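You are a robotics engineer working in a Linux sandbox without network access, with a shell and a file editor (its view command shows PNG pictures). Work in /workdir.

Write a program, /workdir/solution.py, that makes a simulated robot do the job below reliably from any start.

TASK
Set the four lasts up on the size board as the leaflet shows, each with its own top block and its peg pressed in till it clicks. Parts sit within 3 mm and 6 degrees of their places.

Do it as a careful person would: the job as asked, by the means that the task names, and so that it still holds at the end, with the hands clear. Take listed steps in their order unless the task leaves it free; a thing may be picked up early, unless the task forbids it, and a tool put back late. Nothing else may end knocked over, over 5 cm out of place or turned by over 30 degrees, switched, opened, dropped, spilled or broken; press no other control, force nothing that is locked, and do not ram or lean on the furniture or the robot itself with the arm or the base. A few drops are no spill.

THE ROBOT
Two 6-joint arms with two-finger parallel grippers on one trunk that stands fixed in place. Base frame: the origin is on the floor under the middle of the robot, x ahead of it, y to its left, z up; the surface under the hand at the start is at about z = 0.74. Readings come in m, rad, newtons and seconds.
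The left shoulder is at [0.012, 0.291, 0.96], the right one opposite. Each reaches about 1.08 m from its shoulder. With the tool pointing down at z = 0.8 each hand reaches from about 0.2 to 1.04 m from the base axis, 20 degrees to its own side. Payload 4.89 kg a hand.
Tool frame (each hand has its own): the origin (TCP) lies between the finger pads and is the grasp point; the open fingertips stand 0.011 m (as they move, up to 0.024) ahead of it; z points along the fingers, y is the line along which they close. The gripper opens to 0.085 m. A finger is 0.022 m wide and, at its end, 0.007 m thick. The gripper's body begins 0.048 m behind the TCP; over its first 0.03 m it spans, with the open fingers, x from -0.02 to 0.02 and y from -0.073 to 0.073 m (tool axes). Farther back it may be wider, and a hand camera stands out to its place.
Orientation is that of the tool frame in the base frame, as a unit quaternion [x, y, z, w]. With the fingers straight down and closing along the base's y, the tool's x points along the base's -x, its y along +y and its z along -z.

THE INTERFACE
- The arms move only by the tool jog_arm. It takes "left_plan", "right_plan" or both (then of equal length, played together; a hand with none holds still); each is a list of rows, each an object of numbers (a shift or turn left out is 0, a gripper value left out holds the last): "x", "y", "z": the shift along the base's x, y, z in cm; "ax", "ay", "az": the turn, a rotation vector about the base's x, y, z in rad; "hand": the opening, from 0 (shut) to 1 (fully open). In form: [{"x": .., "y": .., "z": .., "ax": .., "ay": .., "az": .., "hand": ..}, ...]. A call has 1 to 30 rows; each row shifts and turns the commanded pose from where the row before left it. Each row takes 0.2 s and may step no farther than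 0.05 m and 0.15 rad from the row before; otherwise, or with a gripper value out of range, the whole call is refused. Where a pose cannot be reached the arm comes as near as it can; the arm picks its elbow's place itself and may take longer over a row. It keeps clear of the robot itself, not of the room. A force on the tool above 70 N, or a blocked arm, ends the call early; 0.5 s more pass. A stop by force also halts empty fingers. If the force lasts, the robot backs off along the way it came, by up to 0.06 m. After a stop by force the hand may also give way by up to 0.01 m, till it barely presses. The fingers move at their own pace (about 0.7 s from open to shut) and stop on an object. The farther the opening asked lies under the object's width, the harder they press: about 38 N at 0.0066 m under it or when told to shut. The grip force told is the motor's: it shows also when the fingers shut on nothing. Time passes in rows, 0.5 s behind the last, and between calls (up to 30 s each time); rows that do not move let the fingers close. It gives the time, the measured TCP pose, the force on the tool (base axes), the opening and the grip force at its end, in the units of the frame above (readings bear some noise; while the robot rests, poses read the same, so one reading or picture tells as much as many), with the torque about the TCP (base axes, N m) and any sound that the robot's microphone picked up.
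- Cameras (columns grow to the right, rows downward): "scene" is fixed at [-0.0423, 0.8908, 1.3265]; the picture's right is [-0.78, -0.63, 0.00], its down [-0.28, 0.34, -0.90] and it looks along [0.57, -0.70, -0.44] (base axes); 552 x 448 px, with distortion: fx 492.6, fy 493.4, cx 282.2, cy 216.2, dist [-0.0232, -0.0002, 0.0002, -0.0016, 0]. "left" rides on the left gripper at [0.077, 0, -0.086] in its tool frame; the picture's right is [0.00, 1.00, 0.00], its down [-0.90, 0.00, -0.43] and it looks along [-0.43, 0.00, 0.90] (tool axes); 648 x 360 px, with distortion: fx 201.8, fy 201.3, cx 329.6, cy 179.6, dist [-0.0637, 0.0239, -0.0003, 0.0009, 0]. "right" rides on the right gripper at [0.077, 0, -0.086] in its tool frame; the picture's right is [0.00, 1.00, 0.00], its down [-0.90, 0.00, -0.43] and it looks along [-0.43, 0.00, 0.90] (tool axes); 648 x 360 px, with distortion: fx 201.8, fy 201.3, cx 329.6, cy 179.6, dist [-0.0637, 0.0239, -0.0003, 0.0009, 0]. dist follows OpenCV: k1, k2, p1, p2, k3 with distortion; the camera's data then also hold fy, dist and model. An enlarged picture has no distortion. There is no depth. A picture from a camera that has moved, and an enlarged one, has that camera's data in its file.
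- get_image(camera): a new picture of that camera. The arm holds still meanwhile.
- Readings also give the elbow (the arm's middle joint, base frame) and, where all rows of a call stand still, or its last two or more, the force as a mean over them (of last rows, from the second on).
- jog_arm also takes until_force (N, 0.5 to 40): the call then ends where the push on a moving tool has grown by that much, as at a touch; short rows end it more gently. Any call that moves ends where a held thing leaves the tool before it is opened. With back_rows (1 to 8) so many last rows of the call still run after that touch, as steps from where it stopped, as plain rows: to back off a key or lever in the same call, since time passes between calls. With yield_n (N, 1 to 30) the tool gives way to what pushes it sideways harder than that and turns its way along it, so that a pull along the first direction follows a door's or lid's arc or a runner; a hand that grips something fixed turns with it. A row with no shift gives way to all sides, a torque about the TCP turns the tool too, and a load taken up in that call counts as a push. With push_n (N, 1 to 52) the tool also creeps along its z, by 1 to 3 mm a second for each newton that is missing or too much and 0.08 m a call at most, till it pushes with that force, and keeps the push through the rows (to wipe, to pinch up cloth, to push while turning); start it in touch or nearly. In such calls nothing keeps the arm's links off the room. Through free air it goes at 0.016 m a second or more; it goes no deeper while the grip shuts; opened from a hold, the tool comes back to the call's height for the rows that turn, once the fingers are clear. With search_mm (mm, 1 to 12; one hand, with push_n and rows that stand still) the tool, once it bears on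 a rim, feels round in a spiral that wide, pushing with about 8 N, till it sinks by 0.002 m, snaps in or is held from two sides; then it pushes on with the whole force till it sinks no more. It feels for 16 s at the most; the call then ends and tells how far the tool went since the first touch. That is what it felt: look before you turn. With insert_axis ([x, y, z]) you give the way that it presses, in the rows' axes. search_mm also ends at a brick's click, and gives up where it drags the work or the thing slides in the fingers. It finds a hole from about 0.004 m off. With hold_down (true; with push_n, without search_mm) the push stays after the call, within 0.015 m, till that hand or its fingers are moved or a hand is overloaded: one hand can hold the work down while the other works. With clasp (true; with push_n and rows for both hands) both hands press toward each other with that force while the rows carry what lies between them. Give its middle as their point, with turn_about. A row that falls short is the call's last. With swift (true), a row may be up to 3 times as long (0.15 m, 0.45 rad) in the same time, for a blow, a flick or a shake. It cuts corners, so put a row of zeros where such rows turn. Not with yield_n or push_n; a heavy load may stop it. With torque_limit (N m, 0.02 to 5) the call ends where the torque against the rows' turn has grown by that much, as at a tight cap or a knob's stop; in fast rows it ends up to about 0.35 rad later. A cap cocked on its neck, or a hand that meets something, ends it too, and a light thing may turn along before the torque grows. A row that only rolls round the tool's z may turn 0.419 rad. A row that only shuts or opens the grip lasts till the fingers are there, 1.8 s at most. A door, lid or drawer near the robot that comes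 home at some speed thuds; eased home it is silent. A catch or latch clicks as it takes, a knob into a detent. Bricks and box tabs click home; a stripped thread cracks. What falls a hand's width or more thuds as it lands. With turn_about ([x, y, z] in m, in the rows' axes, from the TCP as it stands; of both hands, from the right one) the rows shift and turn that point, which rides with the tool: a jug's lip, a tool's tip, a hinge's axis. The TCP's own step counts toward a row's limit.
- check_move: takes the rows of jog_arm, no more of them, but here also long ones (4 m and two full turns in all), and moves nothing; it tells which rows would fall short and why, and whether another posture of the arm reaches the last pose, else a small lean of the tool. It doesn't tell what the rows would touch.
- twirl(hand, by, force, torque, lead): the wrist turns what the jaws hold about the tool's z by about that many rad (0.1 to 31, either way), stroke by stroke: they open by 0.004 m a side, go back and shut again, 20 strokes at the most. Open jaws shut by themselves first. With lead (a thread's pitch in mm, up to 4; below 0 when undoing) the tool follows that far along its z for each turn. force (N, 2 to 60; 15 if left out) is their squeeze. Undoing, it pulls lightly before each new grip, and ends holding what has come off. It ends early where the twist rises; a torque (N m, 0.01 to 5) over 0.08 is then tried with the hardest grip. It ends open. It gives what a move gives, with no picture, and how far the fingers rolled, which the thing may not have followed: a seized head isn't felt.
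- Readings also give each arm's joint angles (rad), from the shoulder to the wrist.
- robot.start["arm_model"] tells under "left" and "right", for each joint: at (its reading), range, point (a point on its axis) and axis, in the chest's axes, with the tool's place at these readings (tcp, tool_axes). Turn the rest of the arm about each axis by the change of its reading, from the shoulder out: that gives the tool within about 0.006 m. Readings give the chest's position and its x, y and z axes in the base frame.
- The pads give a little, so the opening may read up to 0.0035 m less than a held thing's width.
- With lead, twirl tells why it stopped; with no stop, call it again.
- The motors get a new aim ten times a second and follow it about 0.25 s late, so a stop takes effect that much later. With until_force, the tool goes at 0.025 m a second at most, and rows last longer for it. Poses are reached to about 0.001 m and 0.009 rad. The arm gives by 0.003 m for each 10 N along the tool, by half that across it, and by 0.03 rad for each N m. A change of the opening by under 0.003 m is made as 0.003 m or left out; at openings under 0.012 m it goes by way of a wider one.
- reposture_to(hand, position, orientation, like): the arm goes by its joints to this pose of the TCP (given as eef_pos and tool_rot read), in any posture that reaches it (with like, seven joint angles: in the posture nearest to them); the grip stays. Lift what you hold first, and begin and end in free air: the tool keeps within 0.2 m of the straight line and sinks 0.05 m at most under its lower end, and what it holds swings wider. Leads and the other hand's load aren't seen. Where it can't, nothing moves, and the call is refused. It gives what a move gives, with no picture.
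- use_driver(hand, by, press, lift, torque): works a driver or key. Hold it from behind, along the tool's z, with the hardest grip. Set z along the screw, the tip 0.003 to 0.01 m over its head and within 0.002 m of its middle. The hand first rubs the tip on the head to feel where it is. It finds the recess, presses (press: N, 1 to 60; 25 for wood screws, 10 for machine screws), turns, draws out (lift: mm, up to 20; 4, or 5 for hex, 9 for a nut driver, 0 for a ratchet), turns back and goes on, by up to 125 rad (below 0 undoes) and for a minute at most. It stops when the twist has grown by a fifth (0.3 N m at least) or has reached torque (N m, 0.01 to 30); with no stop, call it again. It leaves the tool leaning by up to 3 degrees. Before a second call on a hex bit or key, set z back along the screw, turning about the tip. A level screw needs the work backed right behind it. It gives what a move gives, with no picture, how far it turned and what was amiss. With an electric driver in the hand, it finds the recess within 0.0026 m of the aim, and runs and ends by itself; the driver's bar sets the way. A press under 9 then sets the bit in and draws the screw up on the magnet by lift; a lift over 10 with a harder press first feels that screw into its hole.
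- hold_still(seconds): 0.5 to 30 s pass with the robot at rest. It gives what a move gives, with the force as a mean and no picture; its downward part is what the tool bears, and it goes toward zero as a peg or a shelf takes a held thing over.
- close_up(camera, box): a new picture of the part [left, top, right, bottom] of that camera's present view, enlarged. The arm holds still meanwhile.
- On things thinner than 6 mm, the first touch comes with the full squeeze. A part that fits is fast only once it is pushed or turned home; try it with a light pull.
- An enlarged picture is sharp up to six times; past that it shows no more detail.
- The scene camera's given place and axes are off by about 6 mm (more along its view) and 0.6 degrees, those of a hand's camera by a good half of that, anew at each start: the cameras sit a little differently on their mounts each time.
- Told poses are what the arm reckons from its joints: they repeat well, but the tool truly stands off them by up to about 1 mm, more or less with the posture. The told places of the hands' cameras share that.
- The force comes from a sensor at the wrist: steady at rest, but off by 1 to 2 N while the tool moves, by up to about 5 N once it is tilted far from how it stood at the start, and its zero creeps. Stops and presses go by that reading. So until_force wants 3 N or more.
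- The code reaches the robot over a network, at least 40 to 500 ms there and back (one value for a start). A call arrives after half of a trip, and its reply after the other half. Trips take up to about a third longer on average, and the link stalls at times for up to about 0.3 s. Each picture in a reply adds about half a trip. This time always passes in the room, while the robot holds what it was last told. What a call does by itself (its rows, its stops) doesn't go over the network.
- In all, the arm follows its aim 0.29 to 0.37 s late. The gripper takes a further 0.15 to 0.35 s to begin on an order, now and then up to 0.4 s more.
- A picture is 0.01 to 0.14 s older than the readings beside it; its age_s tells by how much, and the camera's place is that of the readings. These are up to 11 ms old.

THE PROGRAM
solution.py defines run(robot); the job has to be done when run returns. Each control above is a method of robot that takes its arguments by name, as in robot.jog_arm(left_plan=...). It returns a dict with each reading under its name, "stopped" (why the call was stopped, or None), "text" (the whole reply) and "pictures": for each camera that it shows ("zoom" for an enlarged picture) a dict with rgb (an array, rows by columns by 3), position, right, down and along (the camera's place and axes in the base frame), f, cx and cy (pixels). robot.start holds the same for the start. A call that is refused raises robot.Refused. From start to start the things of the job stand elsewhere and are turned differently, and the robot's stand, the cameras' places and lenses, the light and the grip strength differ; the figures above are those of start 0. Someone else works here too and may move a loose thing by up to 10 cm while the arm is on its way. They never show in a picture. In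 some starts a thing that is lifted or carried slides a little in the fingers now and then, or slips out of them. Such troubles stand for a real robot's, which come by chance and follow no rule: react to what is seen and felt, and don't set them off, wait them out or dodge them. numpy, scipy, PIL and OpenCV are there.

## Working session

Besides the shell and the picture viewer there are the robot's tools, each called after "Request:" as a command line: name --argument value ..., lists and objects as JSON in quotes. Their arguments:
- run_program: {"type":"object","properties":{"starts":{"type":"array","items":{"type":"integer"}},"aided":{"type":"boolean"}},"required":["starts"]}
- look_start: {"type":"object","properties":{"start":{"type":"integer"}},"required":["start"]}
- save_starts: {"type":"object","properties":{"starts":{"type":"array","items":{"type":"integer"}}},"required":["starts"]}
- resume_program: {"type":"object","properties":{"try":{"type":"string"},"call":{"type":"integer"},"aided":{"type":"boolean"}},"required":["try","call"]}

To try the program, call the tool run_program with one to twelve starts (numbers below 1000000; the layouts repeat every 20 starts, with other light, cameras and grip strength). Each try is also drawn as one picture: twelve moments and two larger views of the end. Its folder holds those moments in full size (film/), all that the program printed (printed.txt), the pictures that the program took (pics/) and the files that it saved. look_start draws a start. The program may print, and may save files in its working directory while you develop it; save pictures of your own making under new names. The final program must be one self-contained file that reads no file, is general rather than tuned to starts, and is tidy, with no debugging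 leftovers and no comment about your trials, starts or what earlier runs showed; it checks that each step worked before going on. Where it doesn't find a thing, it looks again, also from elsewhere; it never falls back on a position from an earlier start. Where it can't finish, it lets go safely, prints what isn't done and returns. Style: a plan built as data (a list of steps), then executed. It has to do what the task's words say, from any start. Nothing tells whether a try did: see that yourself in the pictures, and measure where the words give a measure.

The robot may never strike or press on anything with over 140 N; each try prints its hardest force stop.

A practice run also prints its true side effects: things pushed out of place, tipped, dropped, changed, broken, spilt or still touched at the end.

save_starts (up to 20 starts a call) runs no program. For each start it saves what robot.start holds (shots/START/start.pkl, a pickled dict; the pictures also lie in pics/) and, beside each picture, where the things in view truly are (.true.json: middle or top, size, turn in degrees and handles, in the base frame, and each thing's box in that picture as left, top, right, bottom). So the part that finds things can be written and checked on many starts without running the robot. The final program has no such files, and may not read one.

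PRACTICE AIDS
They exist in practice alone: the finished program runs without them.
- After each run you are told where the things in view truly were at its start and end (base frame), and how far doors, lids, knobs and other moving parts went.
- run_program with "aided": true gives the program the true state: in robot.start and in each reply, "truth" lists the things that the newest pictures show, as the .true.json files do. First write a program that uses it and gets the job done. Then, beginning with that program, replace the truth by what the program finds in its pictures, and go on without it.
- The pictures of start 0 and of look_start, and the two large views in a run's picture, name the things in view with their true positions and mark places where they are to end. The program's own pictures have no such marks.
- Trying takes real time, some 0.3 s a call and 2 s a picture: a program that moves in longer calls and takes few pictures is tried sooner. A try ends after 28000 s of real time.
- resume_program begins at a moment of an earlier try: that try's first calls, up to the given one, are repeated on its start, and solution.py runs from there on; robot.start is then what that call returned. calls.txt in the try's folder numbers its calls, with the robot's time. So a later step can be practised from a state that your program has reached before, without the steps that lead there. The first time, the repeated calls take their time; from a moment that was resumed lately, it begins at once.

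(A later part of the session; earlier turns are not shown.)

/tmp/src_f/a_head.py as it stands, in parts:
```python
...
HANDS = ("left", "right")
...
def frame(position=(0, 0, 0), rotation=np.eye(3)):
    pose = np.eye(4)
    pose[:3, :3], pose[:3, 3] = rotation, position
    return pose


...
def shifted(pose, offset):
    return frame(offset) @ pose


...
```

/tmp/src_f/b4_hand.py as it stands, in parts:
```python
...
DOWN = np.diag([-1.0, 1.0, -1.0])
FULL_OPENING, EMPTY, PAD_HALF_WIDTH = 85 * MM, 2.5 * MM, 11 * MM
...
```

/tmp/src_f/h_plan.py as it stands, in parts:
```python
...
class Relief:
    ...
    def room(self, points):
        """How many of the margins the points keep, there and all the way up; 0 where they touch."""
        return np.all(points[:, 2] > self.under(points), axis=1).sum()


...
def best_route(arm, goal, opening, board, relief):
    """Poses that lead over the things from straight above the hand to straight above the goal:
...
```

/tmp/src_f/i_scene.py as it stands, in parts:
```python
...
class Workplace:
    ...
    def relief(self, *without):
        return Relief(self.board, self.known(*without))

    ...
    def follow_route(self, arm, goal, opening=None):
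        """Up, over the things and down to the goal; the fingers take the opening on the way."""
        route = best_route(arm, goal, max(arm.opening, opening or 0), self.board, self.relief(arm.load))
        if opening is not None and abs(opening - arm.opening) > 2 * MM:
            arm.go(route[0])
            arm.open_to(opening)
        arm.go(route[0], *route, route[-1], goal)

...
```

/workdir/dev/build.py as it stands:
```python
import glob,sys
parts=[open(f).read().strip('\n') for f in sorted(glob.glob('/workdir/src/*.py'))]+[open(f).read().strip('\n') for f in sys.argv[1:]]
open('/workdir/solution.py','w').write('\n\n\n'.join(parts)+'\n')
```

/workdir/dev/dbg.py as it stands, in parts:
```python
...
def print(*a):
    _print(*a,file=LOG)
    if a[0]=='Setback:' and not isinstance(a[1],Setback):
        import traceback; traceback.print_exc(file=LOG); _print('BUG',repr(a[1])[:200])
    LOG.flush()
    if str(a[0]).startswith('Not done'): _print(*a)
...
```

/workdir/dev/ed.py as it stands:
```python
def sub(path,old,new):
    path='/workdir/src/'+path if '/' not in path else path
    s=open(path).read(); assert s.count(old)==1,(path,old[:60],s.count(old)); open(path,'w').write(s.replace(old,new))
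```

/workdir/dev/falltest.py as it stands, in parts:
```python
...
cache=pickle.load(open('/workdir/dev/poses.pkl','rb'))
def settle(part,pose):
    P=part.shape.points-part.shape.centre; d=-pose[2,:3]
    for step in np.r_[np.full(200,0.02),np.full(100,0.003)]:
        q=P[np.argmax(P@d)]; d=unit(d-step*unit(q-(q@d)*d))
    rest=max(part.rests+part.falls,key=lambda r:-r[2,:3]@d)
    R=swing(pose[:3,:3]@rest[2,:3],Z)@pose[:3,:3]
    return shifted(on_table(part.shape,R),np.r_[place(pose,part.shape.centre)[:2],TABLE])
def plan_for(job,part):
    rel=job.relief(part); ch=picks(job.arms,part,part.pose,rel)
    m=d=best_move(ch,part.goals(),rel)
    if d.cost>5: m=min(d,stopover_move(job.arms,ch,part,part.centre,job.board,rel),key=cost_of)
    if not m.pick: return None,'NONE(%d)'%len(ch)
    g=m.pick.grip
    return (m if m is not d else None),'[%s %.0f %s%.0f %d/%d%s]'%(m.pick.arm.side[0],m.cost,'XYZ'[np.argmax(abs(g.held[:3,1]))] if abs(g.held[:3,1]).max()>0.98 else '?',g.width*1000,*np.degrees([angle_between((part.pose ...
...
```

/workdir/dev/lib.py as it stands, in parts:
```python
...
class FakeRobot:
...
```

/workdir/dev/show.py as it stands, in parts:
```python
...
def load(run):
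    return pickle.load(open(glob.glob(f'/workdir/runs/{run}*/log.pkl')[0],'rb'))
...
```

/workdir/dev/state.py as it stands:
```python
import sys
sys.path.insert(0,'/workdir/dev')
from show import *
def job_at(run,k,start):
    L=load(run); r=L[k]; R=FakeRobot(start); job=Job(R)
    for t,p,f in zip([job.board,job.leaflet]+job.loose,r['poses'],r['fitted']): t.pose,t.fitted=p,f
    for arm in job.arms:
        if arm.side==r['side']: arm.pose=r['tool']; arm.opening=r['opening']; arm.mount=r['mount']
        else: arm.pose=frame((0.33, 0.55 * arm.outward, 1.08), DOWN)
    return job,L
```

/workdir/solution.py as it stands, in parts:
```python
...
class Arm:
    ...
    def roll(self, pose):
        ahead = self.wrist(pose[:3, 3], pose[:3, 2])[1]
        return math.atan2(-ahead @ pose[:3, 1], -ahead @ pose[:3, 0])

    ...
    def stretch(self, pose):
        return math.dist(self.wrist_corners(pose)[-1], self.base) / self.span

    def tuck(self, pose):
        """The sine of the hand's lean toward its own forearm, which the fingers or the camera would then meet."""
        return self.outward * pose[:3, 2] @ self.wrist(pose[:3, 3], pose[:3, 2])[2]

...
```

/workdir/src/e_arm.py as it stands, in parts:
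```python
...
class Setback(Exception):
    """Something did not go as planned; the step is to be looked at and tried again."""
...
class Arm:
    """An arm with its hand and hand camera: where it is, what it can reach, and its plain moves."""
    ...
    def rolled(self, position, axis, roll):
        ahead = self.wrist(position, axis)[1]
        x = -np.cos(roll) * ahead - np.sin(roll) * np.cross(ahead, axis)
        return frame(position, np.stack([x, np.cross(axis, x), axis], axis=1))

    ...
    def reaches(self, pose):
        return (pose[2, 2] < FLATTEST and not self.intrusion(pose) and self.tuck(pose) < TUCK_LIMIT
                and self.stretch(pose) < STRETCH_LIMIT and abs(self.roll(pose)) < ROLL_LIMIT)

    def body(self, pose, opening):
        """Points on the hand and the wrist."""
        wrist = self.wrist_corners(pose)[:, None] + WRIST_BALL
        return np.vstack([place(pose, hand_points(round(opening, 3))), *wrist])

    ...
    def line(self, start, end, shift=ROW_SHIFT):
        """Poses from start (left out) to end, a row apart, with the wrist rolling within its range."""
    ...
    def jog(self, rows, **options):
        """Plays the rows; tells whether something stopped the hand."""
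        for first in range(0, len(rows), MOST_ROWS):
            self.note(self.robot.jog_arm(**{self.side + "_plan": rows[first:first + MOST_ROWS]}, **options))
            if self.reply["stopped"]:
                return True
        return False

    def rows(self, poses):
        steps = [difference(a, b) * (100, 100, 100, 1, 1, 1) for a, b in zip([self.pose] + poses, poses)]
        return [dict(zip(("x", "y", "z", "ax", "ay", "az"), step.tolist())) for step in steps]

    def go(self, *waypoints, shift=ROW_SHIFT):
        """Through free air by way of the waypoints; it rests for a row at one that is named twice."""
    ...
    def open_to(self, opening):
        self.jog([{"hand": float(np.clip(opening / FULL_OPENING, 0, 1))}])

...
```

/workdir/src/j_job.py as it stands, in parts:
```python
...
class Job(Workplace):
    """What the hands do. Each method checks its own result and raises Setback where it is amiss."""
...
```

```bash
cd /workdir; grep -n TUCK src/e_arm.py | head -1; (python3 dev/plantest.py $(seq 20 39) > /tmp/plan_after.txt 2>&1 &  timeout 500 python3 dev/falltest.py 0 40 > /tmp/fall_after.txt 2>&1; wait)
cut -d' ' -f1,3- /tmp/plan_before.txt > /tmp/a; cut -d' ' -f1,3- /tmp/plan_after.txt > /tmp/b; diff /tmp/a /tmp/b | grep '^[<>]' | cut -c1-200; echo; sed 's/ [0-9]*s$//' /tmp/fall_before.txt > /tmp/a; sed 's/ [0-9]*s$//' /tmp/fall_after.txt > /tmp/b;  diff /tmp/a /tmp/b | grep '^[<>]'| cut -c1-200
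```

```text
7:ROLL_LIMIT, STRETCH_LIMIT, TUCK_LIMIT, FLATTEST = 2.9, 0.985, 0.6, -0.4
< 37
> 37 yPr3.0/29/53w16

< 4 blue block 3 [0.74 0.33] [l 16 Y43 58/50 z0.8] [l 1 Y35 0/0 D]
> 4 blue block 3 [0.74 0.33] [l 22 Y42 44/55 z-0.4] [l 7 Y35 59/29 z1.0] [l 1 Y35 0/0 D]
< 20 red block 1 [0.74 0.34] [l 12 X48 45/39 z1.0] [l 3 Y30 0/0 D]
> 20 red block 1 [0.74 0.34] [l 12 X48 30/54 z1.0] [l 3 Y30 0/0 D]
< 35 white last 1 [0.59 0.3 ] [l 10 X55 45/58 D]
> 35 white last 1 [0.59 0.3 ] [r 13 X55 45/58 z1.0] [l 1 Y58 0/0 D]
< 38 blue last 1 [ 0.59 -0.31] [r 13 X53 45/58 D]
> 38 blue last 1 [ 0.59 -0.31] [l 16 X53 30/56 z1.0] [l 2 Y54 14/14 D]
```

```bash
cd /workdir; sed -e 's/^    g=m.pick.grip$/    g=m.pick.grip; a=m.pick.arm; ps=a.line(shifted(part.pose@g.onto,0.04*Z),shifted(m.release@g.held,0.04*Z)); TK.append(max(map(a.tuck,ps)))/' -e 's/^def settle/TK=[]\ndef settle/' -e 's/^    print(seed,part.name.*$/    pass/' dev/falltest.py > /tmp/ft.py; echo 'print(len(TK),np.sort(TK)[-8:])' >> /tmp/ft.py; (timeout 560 python3 /tmp/ft.py 40 140 & timeout 560 python3 /tmp/ft.py 140 240; wait)
```

```text
207 [0.5535 0.5574 0.5693 0.5772 0.5774 0.5897 0.5898 0.5997]
221 [0.572  0.5738 0.5757 0.5785 0.5835 0.5861 0.598  0.6113]
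```

```bash
cd /workdir; cat runs/*/dbg.txt | grep STOP | sed -e 's/\[.*//' -e 's/row [0-9]*/row N/' -e 's/left hand\|right hand/hand/' | sort | uniq -c; grep -h "STOP stopped in row 1 " runs/*/dbg.txt | cut -c1-150 | head
```

```text
      1   STOP stopped in row N (hand): the force on the tool passed its limit at 70 N (the reading 
      1   STOP stopped in row N (hand): the force on the tool passed its limit at 70 N (the readings 
     32   STOP stopped in row N (hand): the held thing left the tool; the commanded pose is now th 
     56   STOP stopped in row N (hand): the held thing left the tool; the commanded pose is now the 
     30   STOP stopped in row N (hand): the held thing left the tool; the commanded pose is now the  
  STOP stopped in row 1 (right hand): the held thing left the tool; the commanded pose is now the [ 0.71 -0.11  0.78] t 1356.5
  STOP stopped in row 1 (right hand): the held thing left the tool; the commanded pose is now the [ 0.42 -0.05  0.8 ] t 608.3
```

```bash
cd /workdir; grep -B6 -A6 "passed its limit" runs/*/dbg.txt | cut -c1-190; grep -B4 -A4 "STOP stopped in row 1 " runs/*/dbg.txt | cut -c1-170
```

```text
runs/021_start66/dbg.txt-  feel press True left 37.3 [ 0.8  0.  -0.7]
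runs/021_start66/dbg.txt-  push 15 [888.8]
runs/021_start66/dbg.txt-  push 22 [881.9]
runs/021_start66/dbg.txt-  push 30 [872.2]
runs/021_start66/dbg.txt-  push 38 [864.7]
runs/021_start66/dbg.txt-  SOUND heard: snap 'snap'
runs/021_start66/dbg.txt:  STOP stopped in row 5 (right hand): the force on the tool passed its limit at 70 N (the reading [ 0.62 -0.14  0.86] t 914.8
runs/021_start66/dbg.txt-  push 38 [864.5]
runs/021_start66/dbg.txt-== blue peg right cost 0.0 tilt 0 cam t w 16 [ 0.64 -0.44  0.79] t 919.3 call 425
runs/021_start66/dbg.txt-  #111 confirm peg 0.78 0.57 -1 0 0 0 0 14.7
runs/021_start66/dbg.txt-  #112 hold 0.90/0.90 -0.7 0.3 -0.5 -0.1 0.3 0 open 16.0 
runs/021_start66/dbg.txt-  DROP blue peg [ 0.62 -0.16  0.96]
runs/021_start66/dbg.txt-Setback: forced
--
runs/021_start69/dbg.txt-  feel press True left 33.0 [0.4 1.3 1.6]
runs/021_start69/dbg.txt-  push 15 [883.5]
runs/021_start69/dbg.txt-  push 22 [877.6]
runs/021_start69/dbg.txt-  push 30 [860.5]
runs/021_start69/dbg.txt-  SOUND heard: snap 'snap'
runs/021_start69/dbg.txt-  push 30 [858.2]
runs/021_start69/dbg.txt:  STOP stopped in row 4 (left hand): the force on the tool passed its limit at 70 N (the readings [ 0.72 -0.    0.86] t 987.1
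runs/021_start69/dbg.txt-== yellow peg right cost 0.7 tilt 39 cam h w 16 [ 0.59 -0.3   0.75] t 988.9 call 425
runs/021_start69/dbg.txt-  #106 confirm peg 0.94 1.00 -1.2 0.7 0 0 0 0
runs/021_start69/dbg.txt-  #107 hold 0.96/0.96 0.1 -0.1 -0.2 0.1 0.2 -0.3 open 15.6 
runs/021_start69/dbg.txt-  DROP yellow peg [0.62 0.07 0.93]
runs/021_start69/dbg.txt-  SOUND heard: thud 'thud'
runs/021_start69/dbg.txt-Setback: forced
runs/021_start72/dbg.txt-  #148 seated blue top block True base 0.79 own 0.87 0.1 -0.3 0 0 0 -0.3
runs/021_start72/dbg.txt-  #148 seated blue peg True base 0.81 own 0.76 0.2 0.9 -9.1 0.3 0 0
runs/021_start72/dbg.txt-== yellow peg right cost 11.0 tilt 6 cam t w 15 [ 0.71 -0.11  0.75] t 1341.0 call 578
runs/021_start72/dbg.txt-  #149 confirm peg 0.94 0.96 0 0.6 0 0 0 -1.7
runs/021_start72/dbg.txt:  STOP stopped in row 1 (right hand): the held thing left the tool; the commanded pose is now the [ 0.71 -0.11  0.78] t 1356.5
runs/021_start72/dbg.txt-Setback: the fingers missed the yellow peg
runs/021_start72/dbg.txt-  #150 seated white last NO base 0.98 own 0.73 3.1 -0.5 -0.6 -0.8 -0.1 0.8
runs/021_start72/dbg.txt-  find white last True [150, 151] ([0.584, -0.092, 0.771], 'up', array([ 0.  , -0.02,  1.  ]))
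runs/021_start72/dbg.txt-== white last left cost 3.7 tilt 1 cam t w 28 [ 0.58 -0.09  0.77] t 1371.0 call 592
--
runs/023_start74/dbg.txt-  find blue top block True [67, 68] ([0.431, -0.05, 0.758], 'up', array([ 0.06, -0.98, -0.2 ]))
runs/023_start74/dbg.txt-  #69 seated blue last True base 0.91 own 0.85 -0.1 -0.4 -0.7 0.3 -0.1 -0.1
runs/023_start74/dbg.txt-== blue top block right cost 5.8 tilt 56 cam h w 57 [ 0.43 -0.05  0.76] t 591.0 call 237
runs/023_start74/dbg.txt-  #70 confirm block 0.98 1.00 -0.5 -0.7 0 0 0 -0.4
runs/023_start74/dbg.txt:  STOP stopped in row 1 (right hand): the held thing left the tool; the commanded pose is now the [ 0.42 -0.05  0.8 ] t 608.3
runs/023_start74/dbg.txt-Setback: the fingers missed the blue top block
runs/023_start74/dbg.txt-  find blue top block True [71, 72] ([0.443, -0.064, 0.759], 'up', array([ 0.07, -0.96, -0.28]))
runs/023_start74/dbg.txt-  find blue top block True [73, 74] ([0.443, -0.065, 0.759], 'up', array([ 0.06, -0.96, -0.26]))
runs/023_start74/dbg.txt-== blue top block left cost 6.5 tilt 60 cam h w 57 [ 0.44 -0.07  0.76] t 644.6 call 256
```

```bash
cd /workdir; python3 - <<'E'
import sys; sys.path.insert(0,'dev')
from ed import sub
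sub('src/e_arm.py','''        self.jog([{"hand": float(np.clip(opening / FULL_OPENING, 0, 1))}])''','''        """Tells whether something stopped the fingers."""
        return self.jog([{"hand": float(np.clip(opening / FULL_OPENING, 0, 1))}])''')
sub('src/i_scene.py','''            arm.open_to(opening)
''','''            if arm.open_to(opening):
                raise Setback(f"the {arm.side} fingers met something")
''')
E
cat > dev/scan.py <<'E'
import pickle
def run(robot):
    arms=[Arm(robot,s) for s in HANDS]; rng=np.random.default_rng(2); out=[]
    for a in arms: a.go(frame((0.33,0.55*a.outward,1.08),DOWN))
    for n in range(1600):
        a=arms[n%2]
        while True:
            pos=np.array([rng.uniform(0.22,0.95),a.outward*rng.uniform(-0.55,0.8),rng.uniform(0.75,1.3) if n%4<2 else rng.uniform(0.75,0.9)])
            lean=rng.uniform(0,1.16) if n%3==0 else rng.uniform(0.8,1.16); az=rng.uniform(-np.pi,np.pi)
            axis=np.array([np.sin(lean)*np.cos(az),np.sin(lean)*np.sin(az),-np.cos(lean)])
            pose=a.rolled(pos,axis,rng.uniform(-2.9,2.9))
            if a.reaches(pose): break
        poses=a.line(a.pose,pose)
        if len(poses)>30: poses=poses[(len(poses)-1)%2::2]
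        try: r=robot.check_move(**{a.side+'_plan':a.rows(poses)})
        except robot.Refused as e: r={'text':'REFUSED '+str(e)}
        out.append((a.side,poses,0,r['text']))
    pickle.dump((out,robot.start['arm_model'],robot.start['chest position']),open('scan.pkl','wb'))
    print(sum('every row' not in o[3] for o in out),'of',len(out))
E
python3 dev/build.py dev/scan.py
```

```text
(no output)
```

Request:
run_program --starts '[5]' --aided true

```text
start 5: the program ran to its end; ended at 166 s after 1602 calls; force stops 0; side effects: none; picture: runs/044_start5/film.png
truly, at the start (base frame, m): red-toed last middle [0.43, -0.347, 0.77], turned -92.0 degrees; red-striped top block middle [0.616, 0.572, 0.758], turned -84.0 degrees; yellow-toed last middle [0.531, 0.327, 0.773], turned -1.0 degrees; yellow-striped top block middle [0.726, -0.395, 0.759], turned -76.0 degrees; blue-toed last middle [0.556, -0.203, 0.775], turned -6.0 degrees; blue-striped top block middle [0.744, 0.348, 0.761], turned 44.0 degrees; white-toed last middle [0.468, 0.487, 0.778], turned 119.0 degrees; white-striped top block middle [0.555, -0.484, 0.762], turned -48.0 degrees; locking peg middle [0.656, 0.317, 0.746], turned -145.0 degrees; locking peg middle [0.695, -0.145, 0.746], turned -168.0 degrees; locking peg middle [0.589, -0.393, 0.778], turned -90.0 degrees; locking peg middle [0.645, 0.473, 0.78], turned -90.0 degrees; last leaflet middle [0.869, 0.053, 0.873], turned -93.0 degrees
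truly, at the end (base frame, m): red-toed last middle [0.43, -0.347, 0.77], turned -92.0 degrees; red-striped top block middle [0.616, 0.572, 0.758], turned -84.0 degrees; yellow-toed last middle [0.531, 0.327, 0.773], turned -1.0 degrees; yellow-striped top block middle [0.726, -0.395, 0.759], turned -76.0 degrees; blue-toed last middle [0.556, -0.203, 0.775], turned -6.0 degrees; blue-striped top block middle [0.744, 0.348, 0.761], turned 44.0 degrees; white-toed last middle [0.468, 0.487, 0.778], turned 119.0 degrees; white-striped top block middle [0.555, -0.484, 0.762], turned -48.0 degrees; locking peg middle [0.656, 0.317, 0.746], turned -145.0 degrees; locking peg middle [0.695, -0.145, 0.746], turned -168.0 degrees; locking peg middle [0.589, -0.393, 0.778], turned -90.0 degrees; locking peg middle [0.645, 0.473, 0.78], turned -90.0 degrees
7 of 1600
```

```bash
cd /workdir; cat > /tmp/sl.py <<'E'
import pickle,re,sys,numpy as np
exec(open('/workdir/solution.py').read())
np.set_printoptions(precision=3,suppress=True,linewidth=200)
out,model,chest=pickle.load(open(sys.argv[1],'rb'))
class R: start=pickle.load(open('/workdir/shots/5/start.pkl','rb'))
arms={s:Arm(R,s) for s in HANDS}
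for side,poses,n,text in out:
    if 'every row' in text: continue
    a=arms[side]; p=poses[-1]
    print(side,len(poses),'pos',p[:3,3],'axis',p[:3,2],'roll %.2f stretch %.2f tuck %.2f'%(a.roll(p),a.stretch(p),a.tuck(p)),'max intr %.3f'%max(map(a.intrusion,poses)),'maxstr %.3f'%max(map(a.stretch,poses)),'\n    ',text[:260])
E
python3 /tmp/sl.py runs/044_start5/scan.pkl
```

```text
left 19 pos [0.435 0.039 0.866] axis [ 0.684 -0.556 -0.473] roll -2.85 stretch 0.31 tuck -0.21 max intr 0.059 maxstr 0.478 
     left hand would fall short: row 14, 15, 16, 17, 18, 19 (row 14: the arm would meet the robot's body; short by 0.021 m and 0.175 rad; another posture of the arm reaches the last pose)
left 15 pos [0.444 0.186 0.831] axis [ 0.864  0.051 -0.501] roll -0.75 stretch 0.29 tuck 0.46 max intr 0.076 maxstr 0.455 
     left hand would fall short: row 9, 10, 11, 12, 13, 14, 15 (row 9: the arm would meet the robot's body; short by 0.02 m and 0.087 rad; another posture of the arm reaches the last pose)
right 22 pos [ 0.469 -0.079  0.818] axis [ 0.898  0.101 -0.428] roll 1.27 stretch 0.39 tuck 0.47 max intr 0.062 maxstr 0.465 
     right hand would fall short: row 14, 15, 16, 17, 18, 19, 20, 21, 22 (row 14: the arm would meet the robot's body; short by 0.024 m and 0.105 rad; another posture of the arm reaches the last pose)
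right 26 pos [0.341 0.065 0.843] axis [ 0.436  0.768 -0.469] roll 1.34 stretch 0.35 tuck -0.35 max intr 0.065 maxstr 0.473 
     right hand would fall short: row 17, 18, 19, 20, 21, 22, 23, 24, 25, 26 (row 17: the arm would meet the robot's body; short by 0.005 m and 0.035 rad; another posture of the arm reaches the last pose)
right 16 pos [ 0.449 -0.077  0.856] axis [ 0.743  0.472 -0.475] roll 2.71 stretch 0.30 tuck -0.16 max intr 0.062 maxstr 0.476 
     right hand would fall short: row 11, 12, 13, 14, 15, 16 (row 11: the arm would meet the robot's body; short by 0.022 m and 0.175 rad; another posture of the arm reaches the last pose)
right 22 pos [ 0.37  -0.015  0.785] axis [ 0.418  0.601 -0.681] roll -2.69 stretch 0.30 tuck -0.34 max intr 0.048 maxstr 0.468 
     right hand would fall short: row 17, 18, 19, 20 (row 17: the arm would meet the robot's body; short by 0.022 m and 0.07 rad; another posture of the arm reaches the last pose)
right 15 pos [ 0.52  -0.152  0.764] axis [ 0.768  0.402 -0.498] roll 0.07 stretch 0.36 tuck -0.30 max intr 0.032 maxstr 0.458 
     right hand would fall short: row 10, 11, 12, 13, 14, 15 (row 10: the arm would meet the robot's body; short by 0.023 m and 0.052 rad; another posture of the arm reaches the last pose)
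```

```bash
cd /workdir; python3 dev/build.py; cat > /tmp/rt.py <<'E'
import sys; sys.path.insert(0,'/workdir/dev'); sys.path.insert(0,'/tmp')
from state import *
cache=pickle.load(open('/workdir/dev/poses.pkl','rb'))
out,_,_=pickle.load(open('/workdir/runs/044_start5/scan.pkl','rb'))
job=Job(FakeRobot(25))
for t,p in zip([job.board,job.leaflet]+job.holders+job.parts,cache[25]): t.pose=p
rel=job.relief(); res=[]
for side,poses,n,text in out:
    a=job.arms[side=='right']; a.pose=frame((0.33,0.55*a.outward,1.08),DOWN); g=poses[-1]
    m=max(map(a.intrusion,poses))
    if m<0.02 or g[2,3]>1.0: continue
    g=shifted(g,0.07*Z)
    if rel.room(a.body(g,0.085))==0: continue
    try: r=best_route(a,g,0.085,job.board,rel)
    except Setback: print('none'); continue
    res.append((m,max(map(a.intrusion,r)),'every row' not in text,len(r)))
res=np.array(res); print(len(res)); print(res[np.argsort(-res[:,1])[:14]].round(3)); print(res[res[:,2]==1].round(3))
E
python3 /tmp/rt.py
```

```text
54
[[ 0.076  0.028  1.    22.   ]
 [ 0.062  0.019  1.    38.   ]
 [ 0.057  0.01   0.    22.   ]
 [ 0.062  0.007  1.    25.   ]
 [ 0.059  0.005  1.    38.   ]
 [ 0.026  0.     0.    22.   ]
 [ 0.022  0.     0.    25.   ]
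 [ 0.021  0.     0.    29.   ]
 [ 0.027  0.     0.    31.   ]
 [ 0.027  0.     0.    34.   ]
 [ 0.024  0.     0.    33.   ]
 [ 0.031  0.     0.    30.   ]
 [ 0.05   0.     0.    32.   ]
 [ 0.028  0.     0.    26.   ]]
[[ 0.059  0.005  1.    38.   ]
 [ 0.076  0.028  1.    22.   ]
 [ 0.062  0.007  1.    25.   ]
 [ 0.065  0.     1.    36.   ]
 [ 0.062  0.019  1.    38.   ]
 [ 0.048  0.     1.    31.   ]
 [ 0.032  0.     1.    25.   ]]
```

```bash
cd /workdir; python3 dev/build.py dev/dbg.py; cat dev/story.py | head -30; cat dev/drop.py dev/d2.py
```

```text
import sys,glob,re
for d in sorted(sum((glob.glob(f'/workdir/runs/{a}*') for a in sys.argv[1:]),[])):
    print('#####',d.split('/')[-1]); parts=[]; 
    for l in open(d+'/dbg.txt'):
        l=l.rstrip().replace('top block','block'); w=l.split(); s=None
        if l.startswith('=='):
            if not parts or parts[-1][0]!=w[1:3]: parts.append([w[1:3],[],False])
            s='[%s c%s t%s %s w%s @%s]'%(w[3][0],w[5],w[7],w[9],w[11],w[-1])
        elif not parts: parts.append([['start'],[l[:80]],True]); continue
        elif w[0]=='DROP': s='DROP'
        elif w[0]=='STOP': s='SLIP' if 'left the tool' in l else 'STOP(%s)'%l[30:90]
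        elif w[0]=='find':
            m=re.match(r'\s*find (.*) (True|False) \[(\d+).*?\]( \(\[(.*?)\], .up., array\(\[(.*?)\]\)\))?',l)
            s='%s#%s'%('' if m[1].split()==parts[-1][0] else m[1],m[3])+('(%s up %s)'%(' '.join('%.2f'%float(x) if i<2 else x.strip() for i,x in enumerate(m[5].split(','))),' '.join('%g'%(round(float(x),1)+0) for x in m[6].split(','))) if m[4] else ':no')
        elif w[0]=='Setback:' and 'forced' not in l and 'left the tool' not in l: s='!'+l[9:75]
        elif w[0]=='feel' and w[1] in('put_down','lower_and_let_go'): s='down%.0f'%float(w[4])+('' if w[2]=='True' else 'F')
        elif w[0]=='feel' and w[1]=='put_in' and float(w[4])>(5 if parts[-1][0][-1]=='peg' else 5.2): s='miss%.0f'%float(w[4])
        elif w[0]=='feel' and w[1]=='pick_up': s='touch%.0f'%float(w[4])
        elif 'UNSEEN' in l: s='unseen'+w[0]
        elif len(w)>2 and w[1]=='hold' and (max(abs(float(x)) for x in w[3:6])>3 or max(abs(float(x)) for x in w[6:9])>5): s='slid%s(%s)'%(w[0],' '.join(w[3:9]))
        elif len(w)>2 and w[1]=='seated' and 'NO' in w and float(w[w.index('own')+1])>0.45: s='unseated%s(%s)'%(w[0],' '.join(w[2:4]+w[w.index('own')+1:]))
        if s:
            parts[-1][1].append(s); parts[-1][2]|=not l.startswith('==')
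    for n,ev,odd in parts:
        if odd: print(' '.join(n)+':',*ev)

# forced drops, for practice only
import zlib
DROPPED=set(); _pi=Job.put_in
def put_in(self,arm,release):
    global RNG
    if not DROPPED: RNG=np.random.default_rng(zlib.crc32(np.uint8(arm.wide.rgb).tobytes()))
    part=arm.load
    if part.name not in DROPPED and RNG.random()<DROP[type(part).__name__]:
        DROPPED.add(part.name)
        goal=part.base.pose@frame(part.STATIONS[0])@part.seat@inverse(part.home)@release@inverse(arm.hold)
        self.make_way_for(arm); rel=self.relief(part); route=best_route(arm,goal,arm.opening,self.board,rel)
        for _ in range(50):
            p=route[int(RNG.uniform(*WHERE)*len(route))]; a=RNG.random()*6.3; 
            p=turned(shifted(p,RNG.uniform(*HIGH)*Z),RNG.uniform(*TILT)*np.array([np.cos(a),np.sin(a),0]),p[:3,3])
            if arm.reaches(p) and rel.room(arm.bulk(p,arm.opening+0.02))>=2 and arm.bulk(p,0.05)[:,2].min()>TABLE+0.01: break
        else: return _pi(self,arm,release)
        self.travel(arm,p); print('  DROP',part.name,p[:3,3].round(2)); arm.open_to(arm.opening+0.02)
        raise Setback('forced')
    DROPPED.add(part.name)
    return _pi(self,arm,release)
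Job.put_in=put_in
DROP={'Last':0.15,'Block':0.25,'Peg':0.25}; WHERE=(0.85,1.0); HIGH=(0.0,0.02); TILT=(0.0,0.3)
```

Request:
run_program --starts '[205]' --aided true

```text
start 205: the program ran to its end; ended at 1048 s after 425 calls; force stops 0; side effects: none; picture: runs/045_start205/film.png
truly, at the start (base frame, m): red-toed last middle [0.43, -0.347, 0.77], turned -92.0 degrees; red-striped top block middle [0.616, 0.572, 0.758], turned -84.0 degrees; yellow-toed last middle [0.531, 0.327, 0.773], turned -1.0 degrees; yellow-striped top block middle [0.726, -0.395, 0.759], turned -76.0 degrees; blue-toed last middle [0.556, -0.203, 0.775], turned -6.0 degrees; blue-striped top block middle [0.744, 0.348, 0.761], turned 44.0 degrees; white-toed last middle [0.468, 0.487, 0.778], turned 119.0 degrees; white-striped top block middle [0.555, -0.484, 0.762], turned -48.0 degrees; locking peg middle [0.656, 0.317, 0.746], turned -145.0 degrees; locking peg middle [0.695, -0.145, 0.746], turned -168.0 degrees; locking peg middle [0.589, -0.393, 0.778], turned -90.0 degrees; locking peg middle [0.645, 0.473, 0.78], turned -90.0 degrees; last leaflet middle [0.869, 0.053, 0.873], turned -93.0 degrees
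truly, at the end (base frame, m): red-toed last middle [0.576, 0.171, 0.78], turned -1.0 degrees; red-striped top block middle [0.57, 0.172, 0.792], turned -1.0 degrees; yellow-toed last middle [0.582, 0.086, 0.783], turned 0.0 degrees; yellow-striped top block middle [0.576, 0.087, 0.796], turned 0.0 degrees; blue-toed last middle [0.588, -0.001, 0.785], turned 0.0 degrees; blue-striped top block middle [0.582, 0.0, 0.8], turned 0.0 degrees; white-toed last middle [0.594, -0.092, 0.788], turned 0.0 degrees; white-striped top block middle [0.588, -0.09, 0.803], turned 0.0 degrees; locking peg middle [0.656, 0.317, 0.746], turned -145.0 degrees; locking peg middle [0.695, -0.145, 0.746], turned -168.0 degrees; locking peg middle [0.589, -0.393, 0.778], turned -90.0 degrees; locking peg middle [0.645, 0.473, 0.78], turned -90.0 degrees
Not done: set the white peg in its place
Not done: press the white peg in till it clicks
Not done: set the blue peg in its place
Not done: press the blue peg in till it clicks
Not done: set the yellow peg in its place
Not done: press the yellow peg in till it clicks
Not done: set the red peg in its place
Not done: press the red peg in till it clicks
Not done: look the board over
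```

```bash
cd /workdir; python3 dev/story.py 045 | cut -c1-900; tail -32 runs/045_start205/dbg.txt | cut -c1-170
```

```text
##### 045_start205
white last: [l c0.0 t0 t w58 @48] SLIP #25(0.44 0.48 0.762 up 0 0 1) #27(0.44 0.48 0.762 up 0 0 1) [l c0.9 t0 t w58 @70]
blue last: [r c1.6 t14 h w54 @92] SLIP #36(0.46 -0.03 0.774 up 0.2 -0.1 1) #38(0.46 -0.03 0.773 up 0.2 -0.1 1) [l c2.0 t5 t w54 @121]
blue block: [l c0.0 t0 t w35 @208] slid#63(1.6 0.2 3.2 -0.1 -0.3 -1)
yellow block: [r c0.6 t0 t w33 @229] SLIP #68(0.66 -0.20 0.755 up 0 0 1) #70(0.66 -0.20 0.755 up 0 0 1) [l c3.5 t14 h w33 @253]
red block: [l c1.7 t0 h w30 @273] miss8 miss17 !there is no way to take the white peg white peg#87(0.77 -0.12 0.845 up -0.5 -0.2 0.8) white peg#89:no white peg#87:no white peg#91(0.69 -0.14 0.765 up 0.2 -0.2 -1) white peg#94(0.67 -0.15 0.748 up -1 0.1 0.1)
white peg: [r c11.3 t30 h w15 @322] !the white peg has to be taken another way !there is no way to take the white peg unseated#97(white peg 0.47 -3.3 -1.7 -0.2 0.2 -0.6 0) #97(0.68 -0.14 0.761 up -0.8 0.3 0.5) #99(0.68 -0.14 0.762 up -1 0.1 0.1) [r c3.9 t29 h w16 @336] !the white peg is not where it was #102(0.68 -0.14 0.762 up -1 0.1 0.1) #104(0.67 -0.15 0.748 up -1 0.1 0.1) [r c13.4 t30 h w15 @350] !the white peg is not where it was #107(0.67 -0.15 0.762 up -1 0.1 0.1) unseated#109(white peg 0.46 -3.7 -2.5 -3.9 0.6 -0.7 0) #109(0.68 -0.14 0.761 up -1 0.1 0.2) [r c5.3 t19 h w16 @364] !the white peg is not where it was #112(0.57 -0.10 0.827 up 0.7 -0.5 0.6) #114(0.67 -0.14 0.762 up -1 0.1 0.1) [l c13.8 t5 t w15 @378] !the fingers missed the white peg #117(0.77 -0.12 0.844 up -0.6 0 0.8) #119(0.68 -0.14 0.763 up -1 -0.1 0) [r c11.4 t29 h w16 @398] !the white peg has to be taken another wa
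  #112 seated white peg NO base 0.95 own 0.40 -0.4 -0.8 -0.5 0.2 -0.6 0
  find white peg True [112, 113] ([0.575, -0.101, 0.827], 'up', array([ 0.69, -0.45,  0.57]))
  #114 seated white peg NO base 0.94 own 0.28 0.7 2.5 2.3 -3.6 1.2 -0.1
  find white peg True [114, 115] ([0.671, -0.14, 0.762], 'up', array([-0.99,  0.13,  0.1 ]))
== white peg left cost 13.8 tilt 5 cam t w 15 [ 0.67 -0.14  0.76] t 888.3 call 378
  #116 confirm peg 0.52 1.00 8.5 -0.2 0 0 0 -2
Setback: the fingers missed the white peg
  #117 seated white peg NO base 0.96 own 0.43 0.3 1.2 -5.9 -0.9 0.6 0
  find white peg True [117, 118] ([0.773, -0.12, 0.844], 'up', array([-0.62, -0.03,  0.79]))
  find white peg True [119, 120] ([0.681, -0.14, 0.763], 'up', array([-1. , -0.1,  0. ]))
== white peg right cost 11.4 tilt 29 cam h w 16 [ 0.68 -0.14  0.76] t 957.8 call 398
  #121 confirm peg 0.54 1.00 0 2.7 0 0 0 -0.2
Setback: the white peg has to be taken another way
== white peg right cost 16.8 tilt 30 cam h w 16 [ 0.68 -0.14  0.76] t 972.3 call 402
  #122 confirm peg 0.52 1.00 0.3 0 0 0 0 0.1
Setback: the fingers missed the white peg
  #123 seated white peg NO base 0.95 own 0.38 -0.7 0 6.7 0 -1 0
  find white peg True [123, 124] ([0.772, -0.121, 0.844], 'up', array([-0.59,  0.08,  0.8 ]))
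  find white peg False [125, 126] 
  find white peg True [123, 124] ([0.672, -0.14, 0.756], 'up', array([-0.84,  0.01, -0.55]))
  #127 seated white peg NO base 0.96 own 0.48 -3.6 -2.5 -3.3 0.7 -0.7 0
  find white peg True [127, 128] ([0.676, -0.146, 0.748], 'up', array([-0.99,  0.13,  0.1 ]))
Setback: there is no way to take the white peg
Not done: set the white peg in its place
Not done: press the white peg in till it clicks
Not done: set the blue peg in its place
Not done: press the blue peg in till it clicks
Not done: set the yellow peg in its place
Not done: press the yellow peg in till it clicks
Not done: set the red peg in its place
Not done: press the red peg in till it clicks
Not done: look the board over
```

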